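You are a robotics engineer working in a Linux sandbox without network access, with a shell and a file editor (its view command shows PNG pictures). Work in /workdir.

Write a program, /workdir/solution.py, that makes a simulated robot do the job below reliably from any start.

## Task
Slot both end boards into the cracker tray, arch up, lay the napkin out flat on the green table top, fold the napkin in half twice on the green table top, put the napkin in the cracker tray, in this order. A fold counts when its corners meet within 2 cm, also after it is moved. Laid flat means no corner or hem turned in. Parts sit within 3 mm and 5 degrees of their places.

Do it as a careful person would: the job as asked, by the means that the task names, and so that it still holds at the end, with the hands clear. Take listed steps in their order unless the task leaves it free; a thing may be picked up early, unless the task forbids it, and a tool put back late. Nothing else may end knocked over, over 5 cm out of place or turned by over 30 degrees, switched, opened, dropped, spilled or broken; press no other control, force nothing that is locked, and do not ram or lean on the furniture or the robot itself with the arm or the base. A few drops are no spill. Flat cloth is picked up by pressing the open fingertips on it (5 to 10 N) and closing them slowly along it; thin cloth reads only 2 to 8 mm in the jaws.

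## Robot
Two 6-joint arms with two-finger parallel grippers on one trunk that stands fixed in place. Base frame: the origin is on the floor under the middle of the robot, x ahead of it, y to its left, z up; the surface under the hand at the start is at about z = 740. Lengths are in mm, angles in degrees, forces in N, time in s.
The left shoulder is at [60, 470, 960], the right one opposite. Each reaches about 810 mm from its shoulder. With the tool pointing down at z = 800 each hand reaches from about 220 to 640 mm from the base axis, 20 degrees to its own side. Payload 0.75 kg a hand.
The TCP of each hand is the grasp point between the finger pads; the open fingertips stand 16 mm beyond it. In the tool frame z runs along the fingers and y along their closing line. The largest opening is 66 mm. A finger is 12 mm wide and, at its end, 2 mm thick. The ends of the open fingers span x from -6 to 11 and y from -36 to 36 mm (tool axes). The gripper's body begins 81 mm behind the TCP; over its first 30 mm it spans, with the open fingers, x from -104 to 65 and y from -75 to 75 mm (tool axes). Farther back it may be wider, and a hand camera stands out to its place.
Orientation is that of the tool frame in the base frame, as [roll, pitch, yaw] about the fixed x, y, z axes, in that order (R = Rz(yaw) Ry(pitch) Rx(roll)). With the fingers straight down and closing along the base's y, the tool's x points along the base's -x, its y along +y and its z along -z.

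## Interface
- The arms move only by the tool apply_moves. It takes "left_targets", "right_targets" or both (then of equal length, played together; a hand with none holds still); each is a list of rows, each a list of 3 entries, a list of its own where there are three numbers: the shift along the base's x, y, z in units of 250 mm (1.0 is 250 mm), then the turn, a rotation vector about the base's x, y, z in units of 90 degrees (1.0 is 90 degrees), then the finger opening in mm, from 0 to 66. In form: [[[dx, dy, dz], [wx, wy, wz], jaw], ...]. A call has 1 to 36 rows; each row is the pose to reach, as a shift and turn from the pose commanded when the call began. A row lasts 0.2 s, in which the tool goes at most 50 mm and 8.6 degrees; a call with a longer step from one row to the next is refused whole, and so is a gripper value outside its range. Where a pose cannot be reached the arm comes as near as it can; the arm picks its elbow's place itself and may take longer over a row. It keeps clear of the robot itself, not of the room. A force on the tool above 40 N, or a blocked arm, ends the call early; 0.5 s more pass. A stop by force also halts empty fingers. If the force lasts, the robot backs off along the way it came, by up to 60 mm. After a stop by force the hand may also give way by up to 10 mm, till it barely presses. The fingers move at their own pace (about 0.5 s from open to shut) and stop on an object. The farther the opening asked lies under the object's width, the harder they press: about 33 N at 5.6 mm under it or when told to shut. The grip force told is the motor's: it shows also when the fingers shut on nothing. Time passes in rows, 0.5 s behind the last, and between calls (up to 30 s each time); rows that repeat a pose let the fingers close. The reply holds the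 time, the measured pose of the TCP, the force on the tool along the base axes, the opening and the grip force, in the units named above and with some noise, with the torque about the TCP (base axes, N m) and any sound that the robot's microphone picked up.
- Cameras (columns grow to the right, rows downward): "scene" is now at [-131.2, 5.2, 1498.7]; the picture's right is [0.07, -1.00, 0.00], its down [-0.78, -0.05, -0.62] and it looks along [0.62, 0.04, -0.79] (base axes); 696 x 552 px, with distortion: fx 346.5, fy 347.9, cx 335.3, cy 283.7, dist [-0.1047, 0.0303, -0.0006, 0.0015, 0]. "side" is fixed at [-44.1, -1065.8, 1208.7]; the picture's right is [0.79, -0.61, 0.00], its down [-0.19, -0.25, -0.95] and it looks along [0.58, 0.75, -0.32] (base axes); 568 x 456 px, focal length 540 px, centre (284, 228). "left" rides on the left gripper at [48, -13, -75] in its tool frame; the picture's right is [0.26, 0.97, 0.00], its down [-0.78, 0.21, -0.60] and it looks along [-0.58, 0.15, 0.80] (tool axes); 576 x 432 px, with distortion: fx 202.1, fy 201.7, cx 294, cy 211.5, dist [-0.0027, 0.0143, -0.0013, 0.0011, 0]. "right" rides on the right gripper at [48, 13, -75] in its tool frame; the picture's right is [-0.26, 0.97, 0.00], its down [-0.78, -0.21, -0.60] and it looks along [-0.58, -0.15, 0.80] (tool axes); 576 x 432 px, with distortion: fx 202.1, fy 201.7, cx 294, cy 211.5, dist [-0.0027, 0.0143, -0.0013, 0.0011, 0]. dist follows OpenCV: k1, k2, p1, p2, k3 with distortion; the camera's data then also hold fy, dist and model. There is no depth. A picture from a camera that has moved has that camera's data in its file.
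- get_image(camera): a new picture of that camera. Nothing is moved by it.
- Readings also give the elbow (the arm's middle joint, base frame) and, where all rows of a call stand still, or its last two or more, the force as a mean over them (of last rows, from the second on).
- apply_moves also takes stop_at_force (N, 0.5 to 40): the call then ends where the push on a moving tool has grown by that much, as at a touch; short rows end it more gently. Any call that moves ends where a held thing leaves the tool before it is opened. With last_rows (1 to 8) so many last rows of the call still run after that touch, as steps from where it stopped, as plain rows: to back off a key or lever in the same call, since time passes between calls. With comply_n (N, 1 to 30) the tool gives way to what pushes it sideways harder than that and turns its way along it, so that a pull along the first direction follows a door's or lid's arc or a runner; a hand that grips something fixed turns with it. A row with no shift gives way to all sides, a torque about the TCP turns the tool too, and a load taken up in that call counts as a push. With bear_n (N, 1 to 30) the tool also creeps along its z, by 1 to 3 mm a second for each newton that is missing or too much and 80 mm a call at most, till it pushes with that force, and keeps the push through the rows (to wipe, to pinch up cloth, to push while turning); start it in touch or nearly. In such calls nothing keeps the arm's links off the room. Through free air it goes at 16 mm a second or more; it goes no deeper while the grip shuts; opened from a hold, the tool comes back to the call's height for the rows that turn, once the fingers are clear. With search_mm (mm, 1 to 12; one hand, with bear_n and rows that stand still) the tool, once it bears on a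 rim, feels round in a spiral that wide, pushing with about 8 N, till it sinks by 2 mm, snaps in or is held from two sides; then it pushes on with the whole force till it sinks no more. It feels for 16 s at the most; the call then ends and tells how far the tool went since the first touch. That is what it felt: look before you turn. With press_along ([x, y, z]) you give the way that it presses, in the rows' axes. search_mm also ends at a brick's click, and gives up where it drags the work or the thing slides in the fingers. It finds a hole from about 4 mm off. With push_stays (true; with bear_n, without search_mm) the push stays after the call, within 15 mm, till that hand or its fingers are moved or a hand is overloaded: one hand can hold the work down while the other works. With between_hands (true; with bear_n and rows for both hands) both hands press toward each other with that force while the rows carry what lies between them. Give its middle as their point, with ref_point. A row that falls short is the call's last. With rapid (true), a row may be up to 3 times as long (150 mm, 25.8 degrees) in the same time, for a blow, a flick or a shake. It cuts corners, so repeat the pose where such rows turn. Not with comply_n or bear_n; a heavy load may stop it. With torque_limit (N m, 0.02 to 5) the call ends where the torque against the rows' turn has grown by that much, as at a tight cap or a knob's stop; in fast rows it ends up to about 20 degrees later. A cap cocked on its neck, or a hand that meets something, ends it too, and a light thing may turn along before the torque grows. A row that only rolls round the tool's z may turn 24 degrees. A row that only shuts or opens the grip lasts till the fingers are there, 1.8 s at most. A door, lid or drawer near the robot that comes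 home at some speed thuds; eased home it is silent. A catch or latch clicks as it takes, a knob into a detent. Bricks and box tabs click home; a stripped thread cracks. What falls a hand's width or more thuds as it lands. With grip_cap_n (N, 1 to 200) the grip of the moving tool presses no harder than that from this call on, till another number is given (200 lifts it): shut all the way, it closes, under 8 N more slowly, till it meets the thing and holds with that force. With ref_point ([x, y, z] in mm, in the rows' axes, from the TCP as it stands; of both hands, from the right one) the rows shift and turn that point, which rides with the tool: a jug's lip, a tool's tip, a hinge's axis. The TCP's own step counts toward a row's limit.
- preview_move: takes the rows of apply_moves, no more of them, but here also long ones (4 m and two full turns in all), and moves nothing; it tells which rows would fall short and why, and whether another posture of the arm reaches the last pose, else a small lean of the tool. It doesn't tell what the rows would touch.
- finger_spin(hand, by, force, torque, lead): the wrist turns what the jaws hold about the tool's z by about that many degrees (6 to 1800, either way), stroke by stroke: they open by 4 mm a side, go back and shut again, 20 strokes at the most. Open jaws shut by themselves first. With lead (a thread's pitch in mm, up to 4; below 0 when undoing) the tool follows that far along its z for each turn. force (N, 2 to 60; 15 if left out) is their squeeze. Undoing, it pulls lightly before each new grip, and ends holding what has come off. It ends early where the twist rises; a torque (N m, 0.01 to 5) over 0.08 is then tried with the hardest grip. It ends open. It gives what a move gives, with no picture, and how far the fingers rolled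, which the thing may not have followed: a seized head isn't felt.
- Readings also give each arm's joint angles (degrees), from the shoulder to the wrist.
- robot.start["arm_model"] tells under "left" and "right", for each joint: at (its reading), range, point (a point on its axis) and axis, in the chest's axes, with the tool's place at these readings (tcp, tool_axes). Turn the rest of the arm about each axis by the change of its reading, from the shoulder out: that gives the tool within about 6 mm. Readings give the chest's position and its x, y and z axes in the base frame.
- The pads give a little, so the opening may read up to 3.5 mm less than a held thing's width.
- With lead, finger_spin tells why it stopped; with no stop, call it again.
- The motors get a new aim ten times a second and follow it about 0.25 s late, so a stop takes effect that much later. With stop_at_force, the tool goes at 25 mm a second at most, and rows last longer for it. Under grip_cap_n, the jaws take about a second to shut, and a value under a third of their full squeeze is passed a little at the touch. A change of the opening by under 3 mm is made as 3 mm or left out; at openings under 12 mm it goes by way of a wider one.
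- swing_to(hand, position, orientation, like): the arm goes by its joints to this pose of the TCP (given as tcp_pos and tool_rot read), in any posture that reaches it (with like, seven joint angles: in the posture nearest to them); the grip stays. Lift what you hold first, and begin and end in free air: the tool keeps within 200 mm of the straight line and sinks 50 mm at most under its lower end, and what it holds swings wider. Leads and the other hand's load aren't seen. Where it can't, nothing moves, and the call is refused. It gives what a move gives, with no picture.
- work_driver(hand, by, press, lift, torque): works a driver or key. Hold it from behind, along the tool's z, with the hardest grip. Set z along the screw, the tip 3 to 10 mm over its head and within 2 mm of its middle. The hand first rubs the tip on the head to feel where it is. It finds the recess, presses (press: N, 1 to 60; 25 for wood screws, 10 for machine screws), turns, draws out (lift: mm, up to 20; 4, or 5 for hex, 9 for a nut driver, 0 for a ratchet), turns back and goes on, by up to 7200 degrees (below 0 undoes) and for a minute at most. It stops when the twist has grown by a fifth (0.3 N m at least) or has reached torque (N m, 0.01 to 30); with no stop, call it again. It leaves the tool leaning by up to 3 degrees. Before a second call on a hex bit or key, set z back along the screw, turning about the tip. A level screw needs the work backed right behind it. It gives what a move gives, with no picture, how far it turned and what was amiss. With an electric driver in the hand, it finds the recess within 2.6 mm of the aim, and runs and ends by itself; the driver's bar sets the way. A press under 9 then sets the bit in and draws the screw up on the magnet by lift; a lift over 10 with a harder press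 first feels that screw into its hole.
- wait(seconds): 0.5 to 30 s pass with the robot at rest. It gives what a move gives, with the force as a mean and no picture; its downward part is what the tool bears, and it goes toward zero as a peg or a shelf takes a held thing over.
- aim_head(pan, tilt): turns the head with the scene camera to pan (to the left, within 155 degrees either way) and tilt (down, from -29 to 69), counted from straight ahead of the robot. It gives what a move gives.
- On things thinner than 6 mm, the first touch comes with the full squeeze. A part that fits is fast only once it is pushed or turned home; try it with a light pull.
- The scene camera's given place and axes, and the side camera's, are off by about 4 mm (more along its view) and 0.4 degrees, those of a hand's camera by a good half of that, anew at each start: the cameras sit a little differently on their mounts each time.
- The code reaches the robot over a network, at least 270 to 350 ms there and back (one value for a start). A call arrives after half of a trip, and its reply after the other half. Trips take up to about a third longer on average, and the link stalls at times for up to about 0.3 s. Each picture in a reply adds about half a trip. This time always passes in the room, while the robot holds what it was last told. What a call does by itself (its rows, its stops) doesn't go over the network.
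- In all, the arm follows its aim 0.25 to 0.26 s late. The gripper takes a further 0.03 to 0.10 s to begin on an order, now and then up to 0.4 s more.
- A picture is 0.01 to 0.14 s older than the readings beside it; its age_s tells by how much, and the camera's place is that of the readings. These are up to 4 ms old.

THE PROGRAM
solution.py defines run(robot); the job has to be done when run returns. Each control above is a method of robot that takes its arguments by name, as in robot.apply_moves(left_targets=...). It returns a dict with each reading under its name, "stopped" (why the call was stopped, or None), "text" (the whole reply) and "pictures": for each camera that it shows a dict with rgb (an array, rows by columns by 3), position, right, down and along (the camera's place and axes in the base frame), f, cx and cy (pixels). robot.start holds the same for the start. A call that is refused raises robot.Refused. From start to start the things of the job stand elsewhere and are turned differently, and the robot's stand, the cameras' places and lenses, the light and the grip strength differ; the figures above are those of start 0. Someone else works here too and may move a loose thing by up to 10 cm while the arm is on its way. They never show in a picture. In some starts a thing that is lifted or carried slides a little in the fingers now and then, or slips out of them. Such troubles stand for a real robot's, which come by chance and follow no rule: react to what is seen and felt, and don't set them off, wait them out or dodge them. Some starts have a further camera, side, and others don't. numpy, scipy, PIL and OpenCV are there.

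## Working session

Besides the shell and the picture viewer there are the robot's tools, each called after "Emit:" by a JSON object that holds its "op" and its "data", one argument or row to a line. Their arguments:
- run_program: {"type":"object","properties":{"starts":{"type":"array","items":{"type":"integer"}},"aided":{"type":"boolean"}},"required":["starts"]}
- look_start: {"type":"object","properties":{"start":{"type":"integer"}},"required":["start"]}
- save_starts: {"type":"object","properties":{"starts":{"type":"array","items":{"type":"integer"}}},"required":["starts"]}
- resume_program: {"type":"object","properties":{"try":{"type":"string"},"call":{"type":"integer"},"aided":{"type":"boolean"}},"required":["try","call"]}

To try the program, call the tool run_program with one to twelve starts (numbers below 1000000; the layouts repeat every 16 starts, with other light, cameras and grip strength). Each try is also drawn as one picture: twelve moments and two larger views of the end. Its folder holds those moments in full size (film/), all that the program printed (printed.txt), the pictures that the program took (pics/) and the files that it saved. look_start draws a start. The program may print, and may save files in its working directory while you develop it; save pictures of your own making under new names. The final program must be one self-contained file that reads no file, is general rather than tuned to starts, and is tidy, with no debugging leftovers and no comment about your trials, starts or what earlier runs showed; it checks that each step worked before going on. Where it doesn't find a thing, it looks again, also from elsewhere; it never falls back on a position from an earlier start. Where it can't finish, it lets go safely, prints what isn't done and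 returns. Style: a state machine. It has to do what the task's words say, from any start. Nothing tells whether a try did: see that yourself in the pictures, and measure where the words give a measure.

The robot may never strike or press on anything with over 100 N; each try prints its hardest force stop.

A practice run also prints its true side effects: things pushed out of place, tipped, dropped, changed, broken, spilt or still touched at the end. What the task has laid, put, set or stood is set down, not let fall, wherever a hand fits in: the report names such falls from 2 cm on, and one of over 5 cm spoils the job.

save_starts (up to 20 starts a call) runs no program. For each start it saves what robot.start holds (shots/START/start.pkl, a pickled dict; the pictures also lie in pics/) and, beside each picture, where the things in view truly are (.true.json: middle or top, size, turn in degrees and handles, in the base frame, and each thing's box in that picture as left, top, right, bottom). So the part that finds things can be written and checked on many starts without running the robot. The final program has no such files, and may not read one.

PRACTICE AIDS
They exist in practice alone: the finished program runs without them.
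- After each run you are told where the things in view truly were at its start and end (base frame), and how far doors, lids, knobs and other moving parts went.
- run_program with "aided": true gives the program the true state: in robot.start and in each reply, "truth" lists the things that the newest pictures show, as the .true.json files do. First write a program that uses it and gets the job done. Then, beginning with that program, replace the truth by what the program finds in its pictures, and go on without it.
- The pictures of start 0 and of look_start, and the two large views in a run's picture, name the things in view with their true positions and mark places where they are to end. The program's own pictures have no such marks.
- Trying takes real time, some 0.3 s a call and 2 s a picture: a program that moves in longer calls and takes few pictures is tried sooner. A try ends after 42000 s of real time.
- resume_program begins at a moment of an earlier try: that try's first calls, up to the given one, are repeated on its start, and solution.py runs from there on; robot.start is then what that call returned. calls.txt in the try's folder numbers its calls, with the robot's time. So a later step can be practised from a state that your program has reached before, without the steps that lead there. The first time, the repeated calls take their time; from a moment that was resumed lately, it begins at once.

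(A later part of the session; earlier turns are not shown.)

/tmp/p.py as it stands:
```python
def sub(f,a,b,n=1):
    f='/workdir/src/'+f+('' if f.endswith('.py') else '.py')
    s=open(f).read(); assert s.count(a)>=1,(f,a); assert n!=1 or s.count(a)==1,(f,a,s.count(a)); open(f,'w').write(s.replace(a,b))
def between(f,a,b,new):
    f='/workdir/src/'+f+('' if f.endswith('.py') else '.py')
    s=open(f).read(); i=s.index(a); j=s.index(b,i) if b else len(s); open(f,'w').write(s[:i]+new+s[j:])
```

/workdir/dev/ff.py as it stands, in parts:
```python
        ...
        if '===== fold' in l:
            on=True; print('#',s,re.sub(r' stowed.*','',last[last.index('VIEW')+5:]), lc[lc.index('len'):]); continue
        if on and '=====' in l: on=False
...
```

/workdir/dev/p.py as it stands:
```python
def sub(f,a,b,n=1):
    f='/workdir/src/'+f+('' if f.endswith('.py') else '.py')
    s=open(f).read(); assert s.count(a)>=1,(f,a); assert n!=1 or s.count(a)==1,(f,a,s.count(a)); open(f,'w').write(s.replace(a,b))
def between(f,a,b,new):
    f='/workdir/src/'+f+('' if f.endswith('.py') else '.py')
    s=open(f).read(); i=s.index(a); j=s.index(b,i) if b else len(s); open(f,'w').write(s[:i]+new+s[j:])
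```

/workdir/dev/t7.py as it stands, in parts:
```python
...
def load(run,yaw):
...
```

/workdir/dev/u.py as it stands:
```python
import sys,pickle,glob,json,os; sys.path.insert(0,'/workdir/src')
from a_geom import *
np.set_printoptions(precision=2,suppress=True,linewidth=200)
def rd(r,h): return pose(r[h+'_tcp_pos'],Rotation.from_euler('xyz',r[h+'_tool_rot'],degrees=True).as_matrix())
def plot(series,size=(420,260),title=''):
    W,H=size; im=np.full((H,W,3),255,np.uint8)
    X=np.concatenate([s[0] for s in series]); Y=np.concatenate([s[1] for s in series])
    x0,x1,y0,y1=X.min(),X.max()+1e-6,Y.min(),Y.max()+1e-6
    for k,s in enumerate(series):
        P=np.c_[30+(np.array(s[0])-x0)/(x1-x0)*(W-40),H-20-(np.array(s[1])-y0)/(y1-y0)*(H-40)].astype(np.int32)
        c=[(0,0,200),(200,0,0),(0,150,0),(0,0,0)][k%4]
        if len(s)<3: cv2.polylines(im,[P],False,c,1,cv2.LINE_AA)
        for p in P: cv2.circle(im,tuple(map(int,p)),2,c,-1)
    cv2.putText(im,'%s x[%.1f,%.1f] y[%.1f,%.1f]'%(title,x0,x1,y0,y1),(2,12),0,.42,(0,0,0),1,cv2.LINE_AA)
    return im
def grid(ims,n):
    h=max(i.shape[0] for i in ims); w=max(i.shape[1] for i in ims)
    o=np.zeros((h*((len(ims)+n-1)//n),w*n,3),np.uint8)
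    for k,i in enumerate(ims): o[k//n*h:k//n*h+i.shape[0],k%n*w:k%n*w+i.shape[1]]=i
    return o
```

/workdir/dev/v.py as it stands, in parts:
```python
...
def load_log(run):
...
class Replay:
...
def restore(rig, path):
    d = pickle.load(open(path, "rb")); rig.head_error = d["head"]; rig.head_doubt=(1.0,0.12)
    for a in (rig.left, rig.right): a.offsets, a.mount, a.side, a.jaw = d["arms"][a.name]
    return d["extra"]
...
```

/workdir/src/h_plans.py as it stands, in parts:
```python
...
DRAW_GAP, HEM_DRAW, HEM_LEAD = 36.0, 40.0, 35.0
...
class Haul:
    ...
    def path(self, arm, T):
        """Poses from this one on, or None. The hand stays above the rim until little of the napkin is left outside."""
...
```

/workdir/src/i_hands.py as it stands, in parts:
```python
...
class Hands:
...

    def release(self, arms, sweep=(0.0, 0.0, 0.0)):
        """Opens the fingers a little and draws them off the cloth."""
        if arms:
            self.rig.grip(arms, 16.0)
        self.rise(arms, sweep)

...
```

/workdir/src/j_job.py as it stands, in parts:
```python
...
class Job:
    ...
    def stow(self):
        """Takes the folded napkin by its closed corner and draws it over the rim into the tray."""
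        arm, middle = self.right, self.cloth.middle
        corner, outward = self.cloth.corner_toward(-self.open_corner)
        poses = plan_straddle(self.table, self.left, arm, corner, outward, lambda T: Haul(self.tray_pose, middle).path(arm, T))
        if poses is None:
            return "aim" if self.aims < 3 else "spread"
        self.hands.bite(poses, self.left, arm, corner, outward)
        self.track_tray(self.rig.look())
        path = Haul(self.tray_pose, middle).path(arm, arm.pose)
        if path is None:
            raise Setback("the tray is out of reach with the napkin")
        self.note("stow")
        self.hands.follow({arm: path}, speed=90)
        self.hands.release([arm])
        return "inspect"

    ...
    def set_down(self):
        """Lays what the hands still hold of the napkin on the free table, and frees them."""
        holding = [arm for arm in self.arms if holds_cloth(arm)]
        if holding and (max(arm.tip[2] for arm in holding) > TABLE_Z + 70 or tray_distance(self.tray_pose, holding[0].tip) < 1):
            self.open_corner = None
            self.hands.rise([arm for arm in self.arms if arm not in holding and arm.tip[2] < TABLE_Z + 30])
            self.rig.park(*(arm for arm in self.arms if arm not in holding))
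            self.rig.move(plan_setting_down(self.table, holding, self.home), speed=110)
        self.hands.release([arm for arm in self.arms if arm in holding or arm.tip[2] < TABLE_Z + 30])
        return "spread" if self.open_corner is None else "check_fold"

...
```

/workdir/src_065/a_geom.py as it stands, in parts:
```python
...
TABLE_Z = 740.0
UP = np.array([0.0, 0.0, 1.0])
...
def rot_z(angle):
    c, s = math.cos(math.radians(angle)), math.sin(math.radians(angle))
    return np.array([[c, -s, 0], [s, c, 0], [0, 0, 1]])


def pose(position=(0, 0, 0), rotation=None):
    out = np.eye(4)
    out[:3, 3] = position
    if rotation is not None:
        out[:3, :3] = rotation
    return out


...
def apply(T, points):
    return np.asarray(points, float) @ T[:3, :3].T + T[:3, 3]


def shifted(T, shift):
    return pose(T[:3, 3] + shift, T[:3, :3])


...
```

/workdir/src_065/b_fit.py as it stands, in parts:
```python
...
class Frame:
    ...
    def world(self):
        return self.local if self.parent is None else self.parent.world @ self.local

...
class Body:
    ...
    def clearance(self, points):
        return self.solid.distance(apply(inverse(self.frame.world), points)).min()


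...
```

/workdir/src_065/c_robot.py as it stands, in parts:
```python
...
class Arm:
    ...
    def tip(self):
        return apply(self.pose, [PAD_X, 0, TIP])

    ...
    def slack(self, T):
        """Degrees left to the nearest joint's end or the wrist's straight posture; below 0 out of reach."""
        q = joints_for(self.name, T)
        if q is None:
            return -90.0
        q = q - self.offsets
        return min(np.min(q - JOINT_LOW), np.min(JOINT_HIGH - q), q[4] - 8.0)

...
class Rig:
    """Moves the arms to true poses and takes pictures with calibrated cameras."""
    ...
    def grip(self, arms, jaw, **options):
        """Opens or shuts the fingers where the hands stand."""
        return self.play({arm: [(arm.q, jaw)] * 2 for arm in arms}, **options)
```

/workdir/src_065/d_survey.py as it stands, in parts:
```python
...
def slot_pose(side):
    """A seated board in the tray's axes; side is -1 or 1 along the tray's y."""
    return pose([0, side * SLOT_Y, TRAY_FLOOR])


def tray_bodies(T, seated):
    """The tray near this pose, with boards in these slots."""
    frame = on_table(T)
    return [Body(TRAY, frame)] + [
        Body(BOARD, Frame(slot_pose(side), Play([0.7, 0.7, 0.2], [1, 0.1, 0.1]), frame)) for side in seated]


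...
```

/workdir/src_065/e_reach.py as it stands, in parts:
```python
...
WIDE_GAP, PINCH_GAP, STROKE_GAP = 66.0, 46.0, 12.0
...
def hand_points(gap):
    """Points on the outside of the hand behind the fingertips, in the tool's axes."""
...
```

View /workdir/v/a.png

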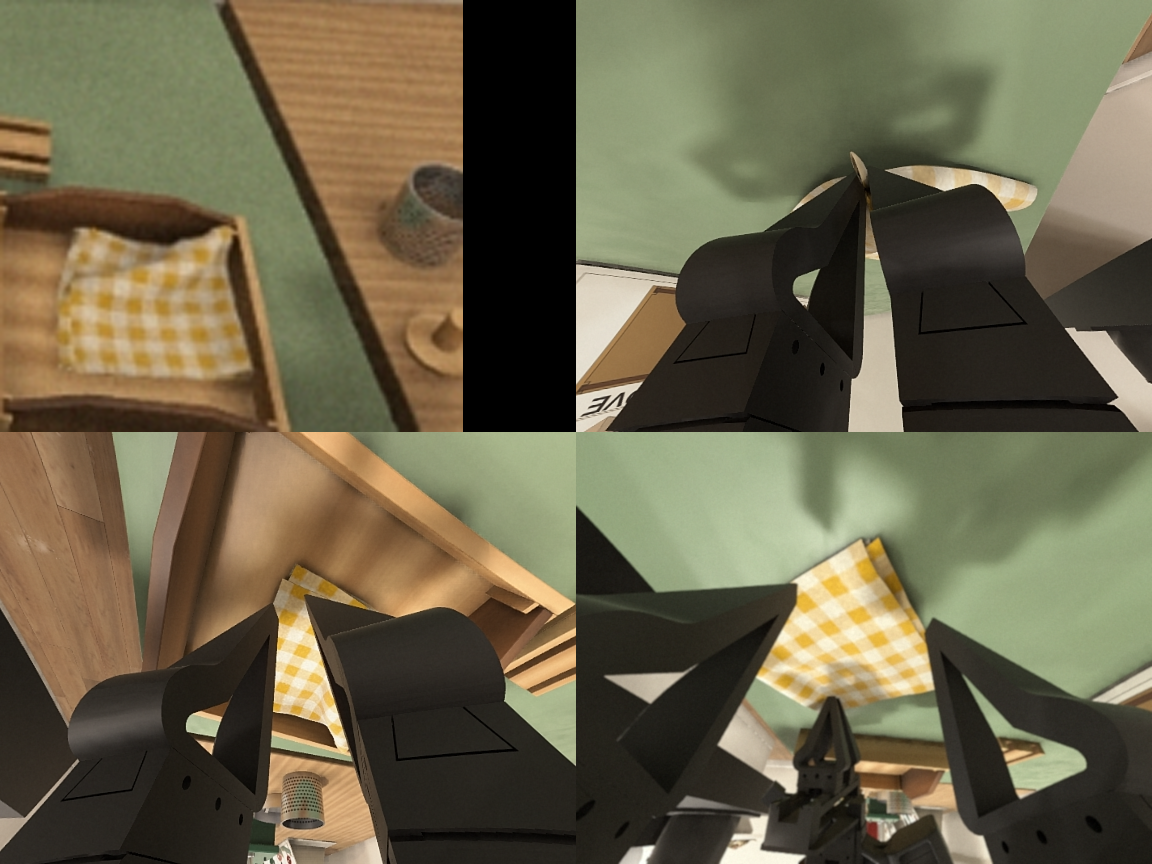

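```bash
cd /workdir; python3 - <<'E'
import sys; sys.path.insert(0,'dev')
from p import *
sub('i_hands','''    def release(self, arms, sweep=(0.0, 0.0, 0.0)):
        """Opens the fingers a little and draws them off the cloth."""
        if arms:
            self.rig.grip(arms, 16.0)''','''    def release(self, arms, sweep=(0.0, 0.0, 0.0), gap=16.0):
        """Opens the fingers and draws them off the cloth."""
        if arms:
            self.rig.grip(arms, gap)''')
sub('j_job','''        self.hands.release([arm])
        return "inspect"''','''        self.hands.release([arm], gap=PINCH_GAP)
        return "inspect"''')
sub('j_job','''arm.tip[2] < TABLE_Z + 30])
        return "spread" if''','''arm.tip[2] < TABLE_Z + 30], gap=DRAW_GAP)
        return "spread" if''')
E
for s in 55 60 61 48; do echo "=== $s"; grep -v "bear \|go err" runs/065_start$s/dev.txt | sed -n '3,42p' | cut -c1-260 | grep -v "^\[[0-9]* t[0-9]* r[0-9]*\] watch" | sed "s/('crack', //; s/('end b', //g" | awk '/===== spread/{exit} {print}'; done
```

```text
=== 55
[16 t36 r84] ===== fetch_board
[20 t45 r106]    fit [([684.6, -231.8, 740.0], -81.1), ([662.9, -234.7, 746.0], -80.9), ([706.2, -229.2, 746.0], -81.1)] [] true [[462.0, -347.0, 761.0], 92.0, 0), [663.0, -233.0, 775.0], -81.0, 0), [706.0, -226.0, 775.0], -81.0, 
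[20 t45 r106] SETBACK in go a pose is out of the right arm's reach
[20 t45 r106] SETBACK in take a pose is out of the right arm's reach
[20 t45 r106] SETBACK in fetch_board a pose is out of the right arm's reach
[20 t45 r106] ===== count_boards
[24 t54 r125] ===== fetch_board
[28 t63 r145]    fit [([684.4, -231.7, 740.0], -81.1), ([663.0, -234.7, 746.0], -81.0), ([706.0, -228.7, 746.0], -81.0)] [] true [[462.0, -347.0, 761.0], 92.0, 0), [663.0, -233.0, 775.0], -81.0, 0), [706.0, -226.0, 775.0], -81.0, 
[28 t63 r145] SETBACK in go a pose is out of the right arm's reach
[28 t63 r145] SETBACK in take a pose is out of the right arm's reach
[28 t63 r145] SETBACK in fetch_board a pose is out of the right arm's reach
[28 t63 r145] ===== count_boards
[32 t72 r163] ===== fetch_board
[36 t80 r186]    fit [([684.3, -231.8, 740.0], -81.0), ([663.1, -234.8, 746.0], -80.9), ([706.6, -227.6, 746.0], -81.0)] [] true [[462.0, -347.0, 761.0], 92.0, 0), [663.0, -233.0, 775.0], -81.0, 0), [706.0, -226.0, 775.0], -81.0, 
[40 t88 r198] took gap 9.0 F [-9.5 -2.4  1.4] [18.7 -0.  39.7] [[462.0, -347.0, 761.0], 92.0, 0), [659.0, -233.0, 775.0], -81.0, 10), [706.0, -226.0, 775.0], -81.0, 0)]
[40 t88 r199] plan pull -20.0 -21.0
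[41 t90 r207] pulled [[462.0, -347.0, 761.0], 92.0, 0), [646.0, -228.0, 781.0], -101.0, 1), [690.0, -236.0, 775.0], -101.0, 0)]
[43 t94 r215] lifted 9.0 [[462.0, -347.0, 761.0], 92.0, 0), [646.0, -227.0, 864.0], -101.0, 1), [690.0, -236.0, 775.0], -101.0, 0)]
[43 t94 r215] ===== seat_board
[46 t98 r228]    fit [([461.9, -349.0, 740.0], 92.4), ([346.4, -358.0, 801.0], -87.0)] [array([ 0.4, -0. ,  0.3, -0.1,  0.3, -0. ])] true [[462.0, -347.0, 761.0], 92.0, 0), [346.0, -355.0, 831.0], -87.0, 1), [690.0, -236.0, 775.0]
[54 t109 r262]    fit [([462.2, -346.7, 740.0], 91.7), ([345.4, -350.6, 747.1], -88.3)] [array([-0.6, -0.1, -0.1, -0. ,  0.2, -0.1])] true [[462.0, -345.0, 761.0], 92.0, 0), [346.0, -349.0, 777.0], -88.0, 0), [690.0, -236.0, 775.0
[56 t114 r269] seated [[462.0, -345.0, 761.0], 92.0, 0), [346.0, -349.0, 777.0], -88.0, 0), [690.0, -236.0, 775.0], -101.0, 0)]
[56 t114 r269] ===== fetch_board
[61 t127 r301]    fit [([668.6, -233.9, 740.0], -101.0), ([690.3, -237.9, 746.0], -101.0)] [] true [[462.0, -345.0, 761.0], 92.0, 0), [346.0, -349.0, 777.0], -88.0, 0), [690.0, -236.0, 775.0], -101.0, 0)]
[63 t132 r309] took gap 9.0 F [-8.2 -1.3  2.6] [33.5 -0.  40.8] [[462.0, -345.0, 761.0], 92.0, 0), [346.0, -349.0, 777.0], -88.0, 0), [688.0, -235.0, 775.0], -101.0, 8)]
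[63 t132 r309] plan pull 0.0 0.0
[65 t135 r319] lifted 9.0 [[462.0, -345.0, 761.0], 92.0, 0), [346.0, -349.0, 777.0], -88.0, 0), [688.0, -234.0, 863.0], -101.0, 9)]
[65 t135 r319] ===== seat_board
[66 t138 r327]   stopped: stopped in row 7 (right hand): the held thing left the tool; the commanded pose is now the measured one
[66 t138 r327] SETBACK in seat the right arm did not arrive
[66 t138 r327] SETBACK in seat_board the right arm did not arrive
[66 t138 r327] ===== count_boards
[70 t146 r344] ===== fetch_board
[76 t156 r367] SETBACK in fetch_board the rack is not to be seen
=== 60
[16 t35 r75] ===== fetch_board
[20 t44 r100]    fit [([663.2, -286.2, 740.0], -124.0), ([644.6, -274.7, 746.0], -124.0), ([681.6, -299.3, 746.0], -124.1)] [] true [[409.0, -299.0, 761.0], -98.0, 0), [644.0, -271.0, 775.0], -124.0, 0), [681.0, -296.0, 775.0], -1
[24 t52 r113] took gap 9.2 F [0.3 0.4 1.1] [ 2.9  0.  47.2] [[409.0, -299.0, 761.0], -98.0, 0), [646.0, -272.0, 775.0], -124.0, 1), [681.0, -296.0, 775.0], -124.0, 0)]
[24 t52 r113] plan pull 0.0 0.0
[26 t56 r125]   stopped: stopped in row 4 (right hand): the held thing left the tool; the commanded pose is now the measured one
[26 t56 r125] SETBACK in lift the board slipped from the fingers
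[26 t56 r125] SETBACK in fetch_board the board slipped from the fingers
[26 t56 r125] ===== count_boards
[30 t65 r146] ===== fetch_board
[38 t80 r186]    fit [([663.5, -286.6, 740.0], -123.7), ([650.1, -268.5, 746.0], -123.7), ([681.5, -299.7, 746.0], -123.8)] [] true [[409.0, -299.0, 761.0], -98.0, 0), [616.0, -244.0, 755.0], -123.0, 110), [682.0, -296.0, 775.0], 
[38 t80 r186] SETBACK in take the board is not where it was
[38 t80 r186] SETBACK in fetch_board the board is not where it was
[38 t80 r186] ===== count_boards
[42 t91 r205] ===== fetch_board
[48 t101 r226] SETBACK in fetch_board the rack is not to be seen
[48 t101 r226] ===== count_boards
[52 t106 r237] ===== fetch_board
[60 t122 r274]    fit [([664.2, -286.6, 740.0], -125.1), ([649.5, -269.8, 746.0], -125.3), ([681.6, -300.3, 746.0], -125.1)] [] true [[409.0, -299.0, 761.0], -98.0, 0), [616.0, -244.0, 755.0], -123.0, 110), [682.0, -296.0, 775.0],
[60 t122 r274] SETBACK in take the board is not where it was
[60 t122 r274] SETBACK in fetch_board the board is not where it was
[60 t122 r274] ===== count_boards
[64 t133 r294] ===== fetch_board
[70 t142 r315] SETBACK in fetch_board the rack is not to be seen
[70 t142 r315] ===== count_boards
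[74 t147 r327] ===== fetch_board
[80 t157 r349] SETBACK in fetch_board the rack is not to be seen
[80 t157 r349] ===== count_boards
[84 t162 r362] ===== fetch_board
[90 t172 r388] SETBACK in fetch_board the rack is not to be seen
[90 t172 r388] ===== count_boards
[94 t177 r402] ===== fetch_board
[100 t187 r426] SETBACK in fetch_board the rack is not to be seen
[100 t187 r426] ===== count_boards
[104 t192 r439] ===== give_up
=== 61
[16 t35 r86] ===== fetch_board
[20 t44 r112]    fit [([588.2, -149.2, 740.0], -119.0), ([568.7, -139.6, 746.0], -119.0), ([607.4, -160.8, 746.0], -119.2)] [] true [[363.0, -240.0, 761.0], -93.0, 0), [573.0, -130.0, 775.0], -118.0, 0), [612.0, -151.0, 775.0], -1
[24 t51 r123] took gap 9.2 F [2.8 1.  1.2] [ 6.7 -0.  40.2] [[363.0, -240.0, 761.0], -93.0, 0), [572.0, -130.0, 775.0], -118.0, 1), [612.0, -151.0, 775.0], -118.0, 0)]
[24 t51 r123] plan pull 0.0 0.0
[26 t54 r133] lifted 9.2 [[363.0, -240.0, 761.0], -93.0, 0), [572.0, -130.0, 865.0], -119.0, 0), [612.0, -151.0, 775.0], -118.0, 0)]
[26 t54 r133] ===== seat_board
[26 t54 r133] SETBACK in seat_board the slot is out of reach
[26 t54 r133] ===== count_boards
[26 t54 r133] lifted 9.2 [[363.0, -240.0, 761.0], -93.0, 0), [572.0, -130.0, 865.0], -119.0, 0), [612.0, -151.0, 775.0], -118.0, 0)]
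[27 t54 r134] ===== seat_board
[27 t54 r134] SETBACK in seat_board the slot is out of reach
[27 t54 r134] ===== count_boards
[27 t54 r134] lifted 9.2 [[363.0, -240.0, 761.0], -93.0, 0), [572.0, -130.0, 866.0], -119.0, 0), [612.0, -151.0, 775.0], -118.0, 0)]
[28 t54 r137] ===== seat_board
[28 t54 r138] SETBACK in seat_board the slot is out of reach
[28 t54 r138] ===== count_boards
[28 t54 r138] lifted 9.2 [[363.0, -240.0, 761.0], -93.0, 0), [572.0, -130.0, 867.0], -119.0, 0), [612.0, -151.0, 775.0], -118.0, 0)]
[29 t54 r141] ===== seat_board
[29 t54 r141] SETBACK in seat_board the slot is out of reach
[29 t54 r141] ===== count_boards
[29 t54 r141] lifted 9.2 [[363.0, -240.0, 761.0], -93.0, 0), [572.0, -130.0, 867.0], -119.0, 0), [612.0, -151.0, 775.0], -118.0, 0)]
[30 t54 r144] ===== seat_board
[30 t54 r144] SETBACK in seat_board the slot is out of reach
[30 t54 r144] ===== count_boards
[30 t54 r144] lifted 9.2 [[363.0, -240.0, 761.0], -93.0, 0), [572.0, -130.0, 867.0], -119.0, 0), [612.0, -151.0, 775.0], -118.0, 0)]
[31 t54 r146] ===== seat_board
[31 t54 r146] SETBACK in seat_board the slot is out of reach
[31 t54 r146] ===== count_boards
[31 t54 r146] lifted 9.2 [[363.0, -240.0, 761.0], -93.0, 0), [572.0, -130.0, 867.0], -119.0, 0), [612.0, -151.0, 775.0], -118.0, 0)]
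[32 t54 r149] ===== seat_board
[32 t54 r149] SETBACK in seat_board the slot is out of reach
[32 t54 r149] ===== count_boards
[32 t54 r149] lifted 9.2 [[363.0, -240.0, 761.0], -93.0, 0), [572.0, -130.0, 868.0], -119.0, 0), [612.0, -151.0, 775.0], -118.0, 0)]
[33 t54 r151] ===== seat_board
[33 t54 r151] SETBACK in seat_board the slot is out of reach
[33 t54 r151] ===== count_boards
[33 t54 r151] lifted 9.2 [[363.0, -240.0, 761.0], -93.0, 0), [573.0, -130.0, 868.0], -119.0, 0), [612.0, -151.0, 775.0], -118.0, 0)]
[34 t54 r154] ===== seat_board
[34 t54 r154] SETBACK in seat_board the slot is out of reach
=== 48
[16 t35 r81] ===== fetch_board
[20 t43 r105]    fit [([636.9, -295.3, 740.0], -100.1), ([615.3, -291.4, 746.0], -100.1), ([658.7, -299.6, 746.0], -100.2)] [] true [[418.0, -350.0, 761.0], -8.0, 0), [612.0, -293.0, 775.0], -100.0, 0), [655.0, -301.0, 775.0], -10
[24 t50 r116] took gap 9.1 F [ 8.3  0.9 -0.3] [ 3.3 -0.  43.1] [[418.0, -350.0, 761.0], -8.0, 0), [612.0, -293.0, 775.0], -100.0, 0), [655.0, -301.0, 775.0], -100.0, 0)]
[24 t50 r117] plan pull 0.0 0.0
[26 t53 r126] lifted 9.1 [[418.0, -350.0, 761.0], -8.0, 0), [612.0, -293.0, 862.0], -100.0, 0), [654.0, -301.0, 775.0], -100.0, 0)]
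[26 t53 r126] ===== seat_board
[29 t58 r144]    fit [([420.2, -349.0, 740.0], 171.8), ([402.8, -464.7, 799.6], -9.0)] [array([ 0.3, -0.1, -0. , -0.1,  0.4, -0.1])] true [[418.0, -350.0, 761.0], -8.0, 0), [400.0, -465.0, 828.0], -9.0, 0), [654.0, -301.0, 775.0],
[36 t70 r177] SETBACK in seat the board did not go into its slot
[36 t70 r177] SETBACK in seat_board the board did not go into its slot
[36 t70 r177] ===== count_boards
[36 t70 r177] lifted 9.1 [[417.0, -350.0, 761.0], -9.0, 0), [403.0, -463.0, 836.0], -8.0, 9), [654.0, -301.0, 775.0], -100.0, 0)]
[37 t70 r180] ===== seat_board
[40 t73 r192]    fit [([419.6, -348.7, 740.0], 171.6), ([406.3, -465.4, 804.6], -8.5)] [array([ 0.7,  0.1,  0.2,  0. , -0.2,  0.1])] true [[417.0, -350.0, 761.0], -9.0, 0), [399.0, -465.0, 833.0], -8.0, 9), [654.0, -301.0, 775.0],
[43 t76 r201]    fit [([419.2, -348.7, 740.0], 171.6), ([402.5, -462.8, 801.9], -8.8)] [array([ 0.1, -0. ,  0.2, -0.1,  0.3, -0.1])] true [[417.0, -350.0, 761.0], -9.0, 0), [399.0, -463.0, 831.0], -8.0, 1), [654.0, -301.0, 775.0],
[51 t87 r228]    fit [([418.6, -348.8, 740.0], 171.3), ([399.5, -463.9, 747.1], -8.3)] [array([ 0.2,  0. ,  0.2, -0. , -0. ,  0. ])] true [[416.0, -350.0, 761.0], -9.0, 0), [397.0, -464.0, 777.0], -9.0, 0), [654.0, -301.0, 775.0],
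[53 t90 r236] seated [[416.0, -350.0, 761.0], -9.0, 0), [397.0, -464.0, 777.0], -9.0, 0), [654.0, -301.0, 775.0], -100.0, 0)]
[53 t90 r236] ===== fetch_board
[58 t101 r262]    fit [([635.1, -295.2, 740.0], -99.9), ([657.1, -299.0, 746.0], -99.9)] [] true [[416.0, -350.0, 761.0], -9.0, 0), [397.0, -464.0, 777.0], -9.0, 0), [654.0, -301.0, 775.0], -100.0, 0)]
[62 t108 r273] took gap 9.1 F [7.9 1.3 0.4] [ 4.4 -0.  45.4] [[416.0, -350.0, 761.0], -9.0, 0), [397.0, -464.0, 777.0], -9.0, 0), [654.0, -302.0, 775.0], -100.0, 1)]
[62 t108 r273] plan pull 0.0 0.0
[64 t110 r282] lifted 9.1 [[416.0, -350.0, 761.0], -9.0, 0), [397.0, -464.0, 777.0], -9.0, 0), [654.0, -302.0, 858.0], -100.0, 1)]
[64 t110 r282] ===== seat_board
[67 t115 r300]    fit [([418.2, -349.1, 740.0], 171.4), ([399.9, -464.7, 748.0], 171.5), ([437.4, -234.7, 801.1], -9.2)] [array([ 0.6, -0.1, -0.4,  0. ,  0.1, -0. ])] true [[416.0, -350.0, 761.0], -9.0, 0), [397.0, -464.0, 777.0], -9.0, 0),
[74 t128 r335] SETBACK in seat the board did not go into its slot
[74 t128 r335] SETBACK in seat_board the board did not go into its slot
[74 t128 r335] ===== count_boards
[74 t128 r335] lifted 9.1 [[416.0, -350.0, 761.0], -9.0, 0), [397.0, -464.0, 777.0], -9.0, 0), [439.0, -236.0, 840.0], -9.0, 8)]
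[75 t128 r337] ===== seat_board
[78 t130 r347]    fit [([418.3, -349.0, 740.0], 171.3), ([399.8, -464.4, 748.0], 171.4), ([430.6, -233.3, 799.4], -9.0)] [array([-1.2, -0. , -0.7,  0. ,  0.6, -0.1])] true [[416.0, -350.0, 761.0], -9.0, 0), [397.0, -464.0, 777.0], -9.0, 0),
[81 t133 r356]    fit [([418.2, -348.6, 740.0], 171.3), ([400.2, -464.2, 748.1], 171.4), ([435.3, -232.9, 803.8], -8.3)] [array([-0.5, -0.1,  0.6, -0.2,  0.2, -0.1])] true [[416.0, -350.0, 761.0], -9.0, 0), [397.0, -464.0, 777.0], -9.0, 0),
```

```bash
cd /workdir; cat src/d_survey.py
```

```text
# ---------------------------------------------------------------- the things, and finding them

WALL_TOP, TRAY_FLOOR, SLOT_Y, TRAY_INSIDE = 42.0, 8.0, 116.0, 104.0
BOARD_HALF, BOARD_HEIGHT, RACK_FLOOR, RACK_PITCH = 114.0, 58.0, 6.0, 22.0


def tray_parts():
    parts = [box([-125, 125], [-128, 128], [0, TRAY_FLOOR])]
    for sx in (1, -1):
        parts.append(box([115 * sx, 125 * sx], [-128, 128], [0, WALL_TOP]))
        for sy in (1, -1):
            for back, face, lip in ((128, 121.9, 123.9), (104, 110.1, 108.1)):
                xs = [107 * sx, 116 * sx]
                parts.append(np.vstack([box(xs, [back * sy, face * sy], [1, WALL_TOP - 6]),
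                                        box(xs, [back * sy, lip * sy], [WALL_TOP])]))
    return parts


TRAY = Solid(tray_parts())
BOARD = Solid([np.vstack([box([-BOARD_HALF, BOARD_HALF], [-5, 5], [0, 36]),
                          box([-50, 50], [-5, 5], [BOARD_HEIGHT])])], 4.0)
RACK = Solid([box([-60, 60], [-38, 38], [0, RACK_FLOOR])]
             + [box([-60, 60], ys, [0, 18]) for ys in ([-38, -28.3], [-15.7, 15.7], [28.3, 38])])


class Chart:
    """A level grid over the table, with rows along x and columns along y."""

    def __init__(self, x=(150, 1000), y=(-700, 750), cell=3.0):
        self.origin, self.cell = np.array([x[0], y[0]], float), cell
        self.x, self.y = np.meshgrid(np.arange(*x, cell), np.arange(*y, cell), indexing="ij")

    def pixels(self, shot, z):
        points = np.c_[self.x.ravel(), self.y.ravel(), np.full(self.x.size, z)]
        return shot.pixels(points).reshape(*self.x.shape, 2)

    def place(self, cells, z=TABLE_Z):
        """Base-frame points of (row, column) pairs."""
        cells = np.asarray(cells, float)
        return np.concatenate([self.origin + cells * self.cell, np.full(cells.shape[:-1] + (1,), z)], axis=-1)

    def cells(self, points):
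        return (np.asarray(points, float)[..., :2] - self.origin) / self.cell

    def value(self, image, points):
        return ndimage.map_coordinates(np.asarray(image, np.float32), self.cells(points).T, order=1)

    def polygon(self, points):
        """The cells within the convex hull of these points."""
        mask = np.zeros(self.x.shape, np.uint8)
        cv2.fillConvexPoly(mask, cv2.convexHull(np.round(self.cells(points)[:, ::-1] * 16).astype(np.int32)), 1, shift=4)
        return mask > 0


def patches(mask):
    """The connected parts of a mask, the largest first."""
    labels, count = ndimage.label(mask)
    sizes = np.bincount(labels.ravel(), minlength=count + 1)[1:]
    return [labels == k + 1 for k in np.argsort(-sizes)[:8]]


def green_likeness(shot):
    sunlight = 0.3 * np.clip(shot.yellow, 0, 0.2) + 0.1 * np.clip(shot.light - 1.15, 0, 0.3)
    return (np.clip((0.11 + sunlight - shot.red) / 0.04, 0, 1) * np.clip((shot.light - 0.3) / 0.1, 0, 1)
            * np.clip((shot.yellow + 0.2) / 0.06, 0, 1))


def table_region(shot, chart):
    """The bare green on the chart, and the whole table top that it spans."""
    pixels = chart.pixels(shot, TABLE_Z)
    green = ndimage.binary_opening((shot.sample(green_likeness(shot), pixels) > 0.5) & shot.clear(pixels), iterations=2)
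    parts = patches(green)
    if not parts:
        raise Setback("the green table top is not in view")
    green = np.any([p for p in parts if p.sum() > 0.03 * parts[0].sum()], axis=0)
    corners = cv2.boxPoints(cv2.minAreaRect(np.argwhere(green).astype(np.float32)))
    return green, chart.polygon(chart.place(corners))


def on_table(T, shift=15.0, twist=5.0):
    """A frame that is free to slide and turn on the table."""
    return Frame(pose([T[0, 3], T[1, 3], TABLE_Z], rot_z(yaw_of(T))), Play([shift, shift, 0], [0, 0, twist]))


def best_fit(shots, candidates, others=(), **options):
    """Fits each candidate list of bodies, leaving the cameras as they were; returns the best list and its agreement."""
    cameras, results = [shot.frame for shot in shots], []
    for bodies in candidates:
        for shot, camera in zip(shots, cameras):
            shot.frame = Frame(camera.world, camera.play and Play(camera.play.spread[:3], camera.play.spread[3:]))
        results.append((fit(shots, bodies, others, **options).mean(), bodies))
    for shot, camera in zip(shots, cameras):
        shot.frame = camera
    score, bodies = max(results, key=lambda result: result[0])
    return bodies, score


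def rectangles(chart, votes, length, width, yaws):
    """(score, pose) of the best place at each yaw for a rectangle with votes inside it and none round it."""
    found, size = [], math.ceil((math.hypot(length, width) / 2 + 35) / chart.cell)
    for yaw in yaws:
        grid = np.stack(np.mgrid[-size:size + 1, -size:size + 1], axis=-1) * chart.cell @ rot_z(yaw)[:2, :2]
        beyond = (np.abs(grid) - [length / 2, width / 2]).max(axis=-1)
        stencil = np.where(beyond < 0, 1.0, np.where(beyond < 23, -1.2, 0)).astype(np.float32)
        score = cv2.filter2D(votes.astype(np.float32), -1, stencil, borderType=cv2.BORDER_CONSTANT)
        found.append((score.max(), pose(chart.place(np.unravel_index(score.argmax(), score.shape)), rot_z(yaw))))
    return sorted(found, key=lambda item: -item[0])


def slot_pose(side):
    """A seated board in the tray's axes; side is -1 or 1 along the tray's y."""
    return pose([0, side * SLOT_Y, TRAY_FLOOR])


def tray_bodies(T, seated):
    """The tray near this pose, with boards in these slots."""
    frame = on_table(T)
    return [Body(TRAY, frame)] + [
        Body(BOARD, Frame(slot_pose(side), Play([0.7, 0.7, 0.2], [1, 0.1, 0.1]), frame)) for side in seated]


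def find_tray(shot, seated=()):
    """The tray's pose from a picture of the whole table, or None."""
    chart = Chart(cell=5.0)
    table = ndimage.binary_dilation(table_region(shot, chart)[1], iterations=2)
    pixels = chart.pixels(shot, TABLE_Z + 20)
    votes = np.where(shot.clear(pixels), (shot.sample(wood_likeness(shot), pixels) - 0.5) * table, 0)
    T = rectangles(chart, votes, 254, 254, range(0, 90, 5))[0][1]
    quarters = (0, 90, 180, 270) if len(seated) == 1 else (0, 90)
    candidates = [tray_bodies(T @ pose(rotation=rot_z(quarter)), seated) for quarter in quarters]
    bodies, score = best_fit([shot], candidates, outline=(10, 6, 3), edge=(2, 1.5))
    return bodies[0].frame.world if score > 0.5 else None


def seated_boards(shot, tray):
    """The slots of the tray at this pose in which the picture shows a board."""
    seated = []
    for side in (-1, 1):
        bodies = tray_bodies(tray, [side])
        if best_fit([shot], [bodies[1:]], bodies[:1], edge=(2, 1.5))[1] > 0.6:
            seated.append(side)
    return seated


def rack_bodies(T, sides):
    """The rack near this pose, with a board in these of its slots (-1 and 1 along its y)."""
    frame = on_table(T, 20, 8)
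    return [Body(RACK, frame)] + [
        Body(BOARD, Frame(pose([0, side * RACK_PITCH, RACK_FLOOR]), Play([8, 0.7, 0.1], [2, 0.1, 0.3]), frame))
        for side in sides]


def find_rack(shot, sides, tray):
    """The bodies of the rack and its boards (its y points away from the robot) beside the tray's, or None."""
    chart = Chart(cell=4.0)
    pixels = chart.pixels(shot, TABLE_Z + 35)
    table = table_region(shot, chart)[1] & ~chart.polygon(apply(tray[0].frame.world, box([-135, 135], [-140, 140], [0])))
    votes = np.where(shot.clear(pixels), np.where(table, shot.sample(board_likeness(shot), pixels), 0) - 0.35, 0)
    candidates = []
    for _, T in rectangles(chart, votes, 215, 10 + 40 * len(sides), range(-180, 0, 6))[:2]:
        candidates += [rack_bodies(T @ pose([0, off - RACK_PITCH * np.mean(sides), 0]), sides) for off in (-10, 0, 10)]
    bodies, score = best_fit([shot], candidates, tray, outline=(8, 5, 3), edge=(2, 1.5))
    return bodies if score > 0.45 else None


def measure_mount(shot, arm):
    """Where the hand's camera sits, from the fingers' outline in its picture."""
    camera, hidden = shot.frame, shot.hidden
    shot.frame, shot.hidden = Frame(camera.guess, Play([1.6, 1.6, 3.0])), np.zeros_like(hidden)
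    blades = [Body(Solid([part], 2.0, above=-14.0), Frame(pose())) for part in finger_parts([BLADE], arm.gap)]
    score = fit([shot], blades, outline=(14, 8, 4), edge=(2.5, 2), likeness=finger_likeness).mean()
    change, shot.frame, shot.hidden = shot.frame.play.change[:3], camera, hidden
    return change if score > 0.45 else None


def calibrate(rig, scene, views, tray):
    """Finds joint offsets and camera mounts from views of the tray; views are (arm, joint readings, shot, mount)."""
    joints = {arm: [Play(0, np.eye(3)[axis] * spread) for axis, spread in zip(JOINT_AXES, (1.2, 0.6, 0.6, 3, 2, 3))]
              for arm in (rig.left, rig.right)}
    seen = {arm: [m for a, _, _, m in views if a is arm and m is not None] for arm in joints}
    mounts = {arm: (pose(np.median(seen[arm], axis=0)), Play([0.5, 0.5, 0.8], 0.25)) if seen[arm]
              else (pose(), Play([1.6, 1.6, 3.0], 0.25)) for arm in joints}
    body = Body(TRAY, on_table(tray))
    shots = [shot for _, _, shot, _ in views]
    singly = [shot.frame for shot in shots]
    for arm, q, shot, _ in views:
        links = [pose(SHOULDER[arm.name], rot_z(q[0])), pose((0, 0, 0), rot_y(q[1])), pose(UPPER_ARM, rot_y(q[2])),
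                 pose(UP * FOREARM, rot_z(q[3])), pose((0, 0, 0), rot_y(q[4])), pose((0, 0, 0), rot_z(q[5]))]
        frame = None
        for link, play in zip(links, joints[arm]):
            frame = Frame(link, play, frame)
        hand = Frame(pose(UP * WRIST_TO_TCP), Play(0.5, 0.2), frame)
        shot.frame = Frame(shot.frame.guess @ mounts[arm][0], mounts[arm][1], hand)
    scene.frame = Frame(scene.frame.guess, Play([2.5, 2.5, 5.0], 0.3))
    measures = []
    for shot, frame in zip(shots, singly):
        chain, shot.frame = shot.frame, Frame(frame.world)
        measures.append(Edges(shot, body, [body]))
        measures[-1].seek_edge(2)
        shot.frame = chain
    for scale in (30, 8, 2):
        adjust(measures, scale)
    fit([scene], [Body(TRAY, Frame(body.frame.world))], outline=(5, 3), edge=())
    scores = fit([scene] + shots, [body], edge=(2, 1.5))
    if scores.min() < 0.45:
        kept = [view for view, score in zip(views, scores[1:]) if score > scores[1:].min()]
        if len(kept) < 4:
            raise Setback("the views of the tray do not agree")
        for shot, frame in zip(shots, singly):
            shot.frame = frame
        return calibrate(rig, scene, kept, tray)
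    for arm in joints:
        arm.offsets = np.array([play.change[3 + axis] for axis, play in zip(JOINT_AXES, joints[arm])])
        arm.mount = mounts[arm][0] @ mounts[arm][1].matrix
    rig.head_error, rig.head_doubt = scene.frame.play.matrix, (1.0, 0.12)
    return body.frame.world
```

```bash
cd /workdir/dev; cat > t81.py <<'E'
from v import *
L=load_log('065_start61'); d=pickle.load(open('/workdir/runs/065_start61/state_26.pkl','rb'))
g=Rig(Replay(L,26)); restore(g,'/workdir/runs/065_start61/state_26.pkl'); arm=g.right
tray=tray_bodies(d['tray'],[]); grip=d['grip']; print(d['vars']['slot'],grip.round(2))
for h in (0,180):
    T=tray[0].frame.world@slot_pose(d['vars']['slot'])@pose(rotation=rot_z(h))@grip
    P=apply(T,hand_points(30)); low=P[P[:,2]<840]
    print(h,T[:3,3],[arm.slack(shifted(T,UP*z)) for z in(0,84)],low[low[:,0].argmin()],tray[0].clearance(P))
E
python3 t81.py; PX=200 python3 sq.py 065 62 | tail -3; grep -E "=====|cloth \[|VIEW" ../runs/065_start62/dev.txt | grep -v "= spread" | cut -c1-200 | sed 's/stowed.*//; s/^\[[0-9]* t[0-9]* r[0-9]*\]    cloth.*len/   len/; s/ d \[.*//' | tail -75
```

```text
1 [[-0.99  0.   -0.16  6.65]
 [ 0.    1.    0.   -0.  ]
 [ 0.16 -0.   -0.99 40.19]
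 [ 0.    0.    0.    1.  ]]
0 [ 242.27 -233.5   788.19] [np.float64(34.726731437622576), np.float64(50.69201707812288)] [ 173.67 -196.15  831.44] 43.81269842925428
180 [ 241.35 -246.78  788.19] [np.float64(13.54010852304932), np.float64(32.608759402720395)] [ 168.28 -274.35  831.44] 43.81269842925428
[125 t291 r1280] ===== shove
[131 t308 r1380] ===== draw_back
[133 t313 r1394] VIEW (524,229,1) (225,210,-49) (238,-119,-61) (522,-117,1) top 5 open 0.83
   len [304. 346. 306. 334.] blunt [ 3.  3.  4. 10.] rag [1. 2. 2. 9.] area 0.89 skew 9 flaws 4.2
[141 t333 r1453] VIEW (615,229,1) (285,213,13) (273,-121,10) (616,-116,1) top 13 open 0.99
   len [348. 345. 348. 342.] blunt [ 9.  2.  3. 14.] rag [1. 3. 3. 6.] area 1.03 skew 12 flaws 2.1
[141 t333 r1453] ===== hang
[157 t384 r1738] VIEW (625,-116,1) (613,213,13) (281,227,6) (283,-108,1) top 13 open 0.98
   len [345. 345. 343. 339.] blunt [3. 4. 8. 4.] rag [2. 3. 2. 5.] area 1.02 skew -12 flaws 1.1
[157 t384 r1738] ===== turn
[165 t412 r1831] VIEW (636,230,1) (307,215,14) (284,-98,4) (627,-116,1) top 14 open 0.98
   len [348. 347. 349. 327.] blunt [ 9.  4.  4. 14.] rag [ 2.  2.  2. 12.] area 1.01 skew 12 flaws 2.0
[165 t412 r1831] ===== shove
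[171 t430 r1911] ===== draw_back
[173 t435 r1927] VIEW (517,235,1) (228,206,-58) (236,-122,-56) (526,-107,1) top 7 open 0.83
   len [307. 343. 298. 344.] blunt [5. 3. 3. 9.] rag [1. 3. 4. 6.] area 0.89 skew 19 flaws 4.8
[181 t456 r2011] VIEW (615,230,1) (285,213,14) (271,-117,5) (616,-114,1) top 14 open 0.99
   len [347. 346. 348. 342.] blunt [ 7.  3.  3. 16.] rag [1. 2. 4. 5.] area 1.03 skew 11 flaws 2.3
[181 t456 r2011] ===== shove
[187 t474 r2092] ===== draw_back
[189 t478 r2108] VIEW (519,235,1) (228,208,-57) (237,-118,-58) (527,-109,1) top 5 open 0.84
   len [306. 346. 301. 340.] blunt [ 4.  3.  4. 10.] rag [1. 2. 2. 7.] area 0.90 skew 14 flaws 4.5
[197 t500 r2186] VIEW (618,227,1) (287,213,14) (274,-120,4) (619,-114,1) top 14 open 1.00
   len [346. 343. 350. 345.] blunt [ 7.  2.  3. 16.] rag [1. 3. 4. 4.] area 1.03 skew 12 flaws 2.3
[197 t500 r2186] ===== hang
[213 t545 r2411] VIEW (604,222,1) (273,213,14) (255,-119,6) (596,-114,1) top 14 open 0.99
   len [347. 340. 348. 347.] blunt [10.  5.  3. 16.] rag [3. 5. 6. 5.] area 1.02 skew 15 flaws 2.3
[213 t545 r2411] ===== shove
[219 t564 r2485] ===== draw_back
[221 t569 r2498] VIEW (520,236,1) (229,211,-57) (237,-117,-56) (523,-105,1) top 7 open 0.84
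   len [306. 343. 301. 343.] blunt [ 5.  5.  3. 13.] rag [ 2.  3.  6. 10.] area 0.90 skew 16 flaws 4.5
[229 t590 r2555] VIEW (616,228,1) (285,216,14) (270,-117,5) (614,-113,1) top 14 open 1.00
   len [349. 343. 348. 346.] blunt [10.  4.  2. 15.] rag [2. 4. 5. 5.] area 1.03 skew 12 flaws 2.2
[229 t590 r2555] ===== shove
[235 t608 r2618] ===== draw_back
[237 t613 r2631] VIEW (520,236,1) (228,209,-57) (235,-116,-55) (527,-108,1) top 6 open 0.84
   len [307. 345. 302. 338.] blunt [ 4.  4.  3. 11.] rag [ 1.  3.  2. 10.] area 0.89 skew 13 flaws 4.4
[245 t634 r2695] VIEW (616,228,1) (286,211,14) (275,-122,4) (619,-114,1) top 14 open 1.00
   len [348. 344. 347. 345.] blunt [ 7.  3.  3. 16.] rag [2. 4. 5. 5.] area 1.03 skew 10 flaws 2.3
[245 t634 r2695] ===== hang
[261 t684 r3006] VIEW (626,-116,1) (613,213,13) (278,230,5) (282,-111,1) top 13 open 0.98
   len [345. 344. 344. 343.] blunt [4. 4. 8. 2.] rag [4. 2. 2. 4.] area 1.02 skew -11 flaws 1.1
[261 t684 r3006] ===== turn
[269 t711 r3126] VIEW (637,233,1) (306,213,13) (278,-92,2) (623,-113,1) top 14 open 0.96
   len [347. 349. 349. 317.] blunt [ 4.  6.  5. 12.] rag [ 2.  4.  2. 13.] area 1.00 skew 16 flaws 2.9
[269 t711 r3126] ===== shove
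[275 t730 r3209] ===== draw_back
[277 t735 r3224] VIEW (518,232,1) (229,207,-58) (239,-120,-65) (522,-111,1) top 6 open 0.83
   len [305. 343. 299. 342.] blunt [ 6.  5.  3. 10.] rag [2. 3. 4. 9.] area 0.89 skew 15 flaws 4.7
[285 t756 r3310] VIEW (615,228,1) (284,216,13) (267,-119,4) (614,-116,1) top 13 open 1.00
   len [349. 345. 348. 345.] blunt [ 3.  4.  3. 15.] rag [1. 3. 3. 3.] area 1.04 skew 7 flaws 2.2
[285 t756 r3310] ===== shove
[291 t773 r3395] ===== draw_back
[293 t778 r3408] VIEW (518,236,1) (227,211,-57) (238,-116,-65) (524,-109,1) top 6 open 0.83
   len [305. 346. 299. 339.] blunt [ 5.  3.  4. 10.] rag [1. 2. 2. 7.] area 0.89 skew 13 flaws 4.7
[301 t800 r3490] VIEW (615,229,1) (283,215,13) (268,-120,3) (617,-114,1) top 13 open 0.99
   len [349. 345. 349. 345.] blunt [ 4.  4.  3. 15.] rag [1. 3. 4. 3.] area 1.04 skew 8 flaws 2.1
[301 t800 r3490] ===== hang
[319 t852 r3870] VIEW (605,225,1) (275,203,13) (274,-133,5) (607,-120,1) top 13 open 0.97
   len [339. 345. 350. 343.] blunt [ 6.  4.  3. 16.] rag [2. 1. 3. 5.] area 1.02 skew 8 flaws 2.2
[319 t852 r3870] ===== shove
[325 t869 r3949] ===== draw_back
[327 t874 r3963] VIEW (517,238,1) (229,208,-57) (237,-120,-50) (533,-102,1) top 7 open 0.84
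   len [314. 342. 297. 340.] blunt [ 7.  4.  3. 12.] rag [3. 2. 8. 9.] area 0.90 skew 17 flaws 4.9
[335 t895 r4060] VIEW (616,229,1) (287,221,13) (270,-114,4) (616,-115,1) top 13 open 0.99
   len [348. 346. 347. 342.] blunt [ 4.  4.  2. 16.] rag [1. 2. 3. 5.] area 1.03 skew 0 flaws 2.3
[335 t895 r4060] ===== shove
[341 t913 r4143] ===== draw_back
[343 t918 r4158] VIEW (520,230,1) (227,211,-54) (235,-118,-56) (529,-112,1) top 7 open 0.84
   len [307. 343. 302. 338.] blunt [ 4.  3.  3. 11.] rag [1. 2. 2. 8.] area 0.89 skew 5 flaws 4.4
[351 t939 r4249] VIEW (616,230,1) (286,221,13) (272,-116,4) (618,-112,1) top 13 open 0.98
   len [348. 343. 347. 345.] blunt [ 5.  2.  2. 16.] rag [1. 4. 3. 5.] area 1.03 skew 2 flaws 2.3
[351 t939 r4249] ===== hang
[367 t985 r4571] VIEW (629,-118,1) (616,213,13) (281,225,3) (285,-114,1) top 13 open 1.00
   len [344. 347. 346. 339.] blunt [2. 4. 9. 2.] rag [2. 5. 2. 3.] area 1.02 skew -7 flaws 1.2
```

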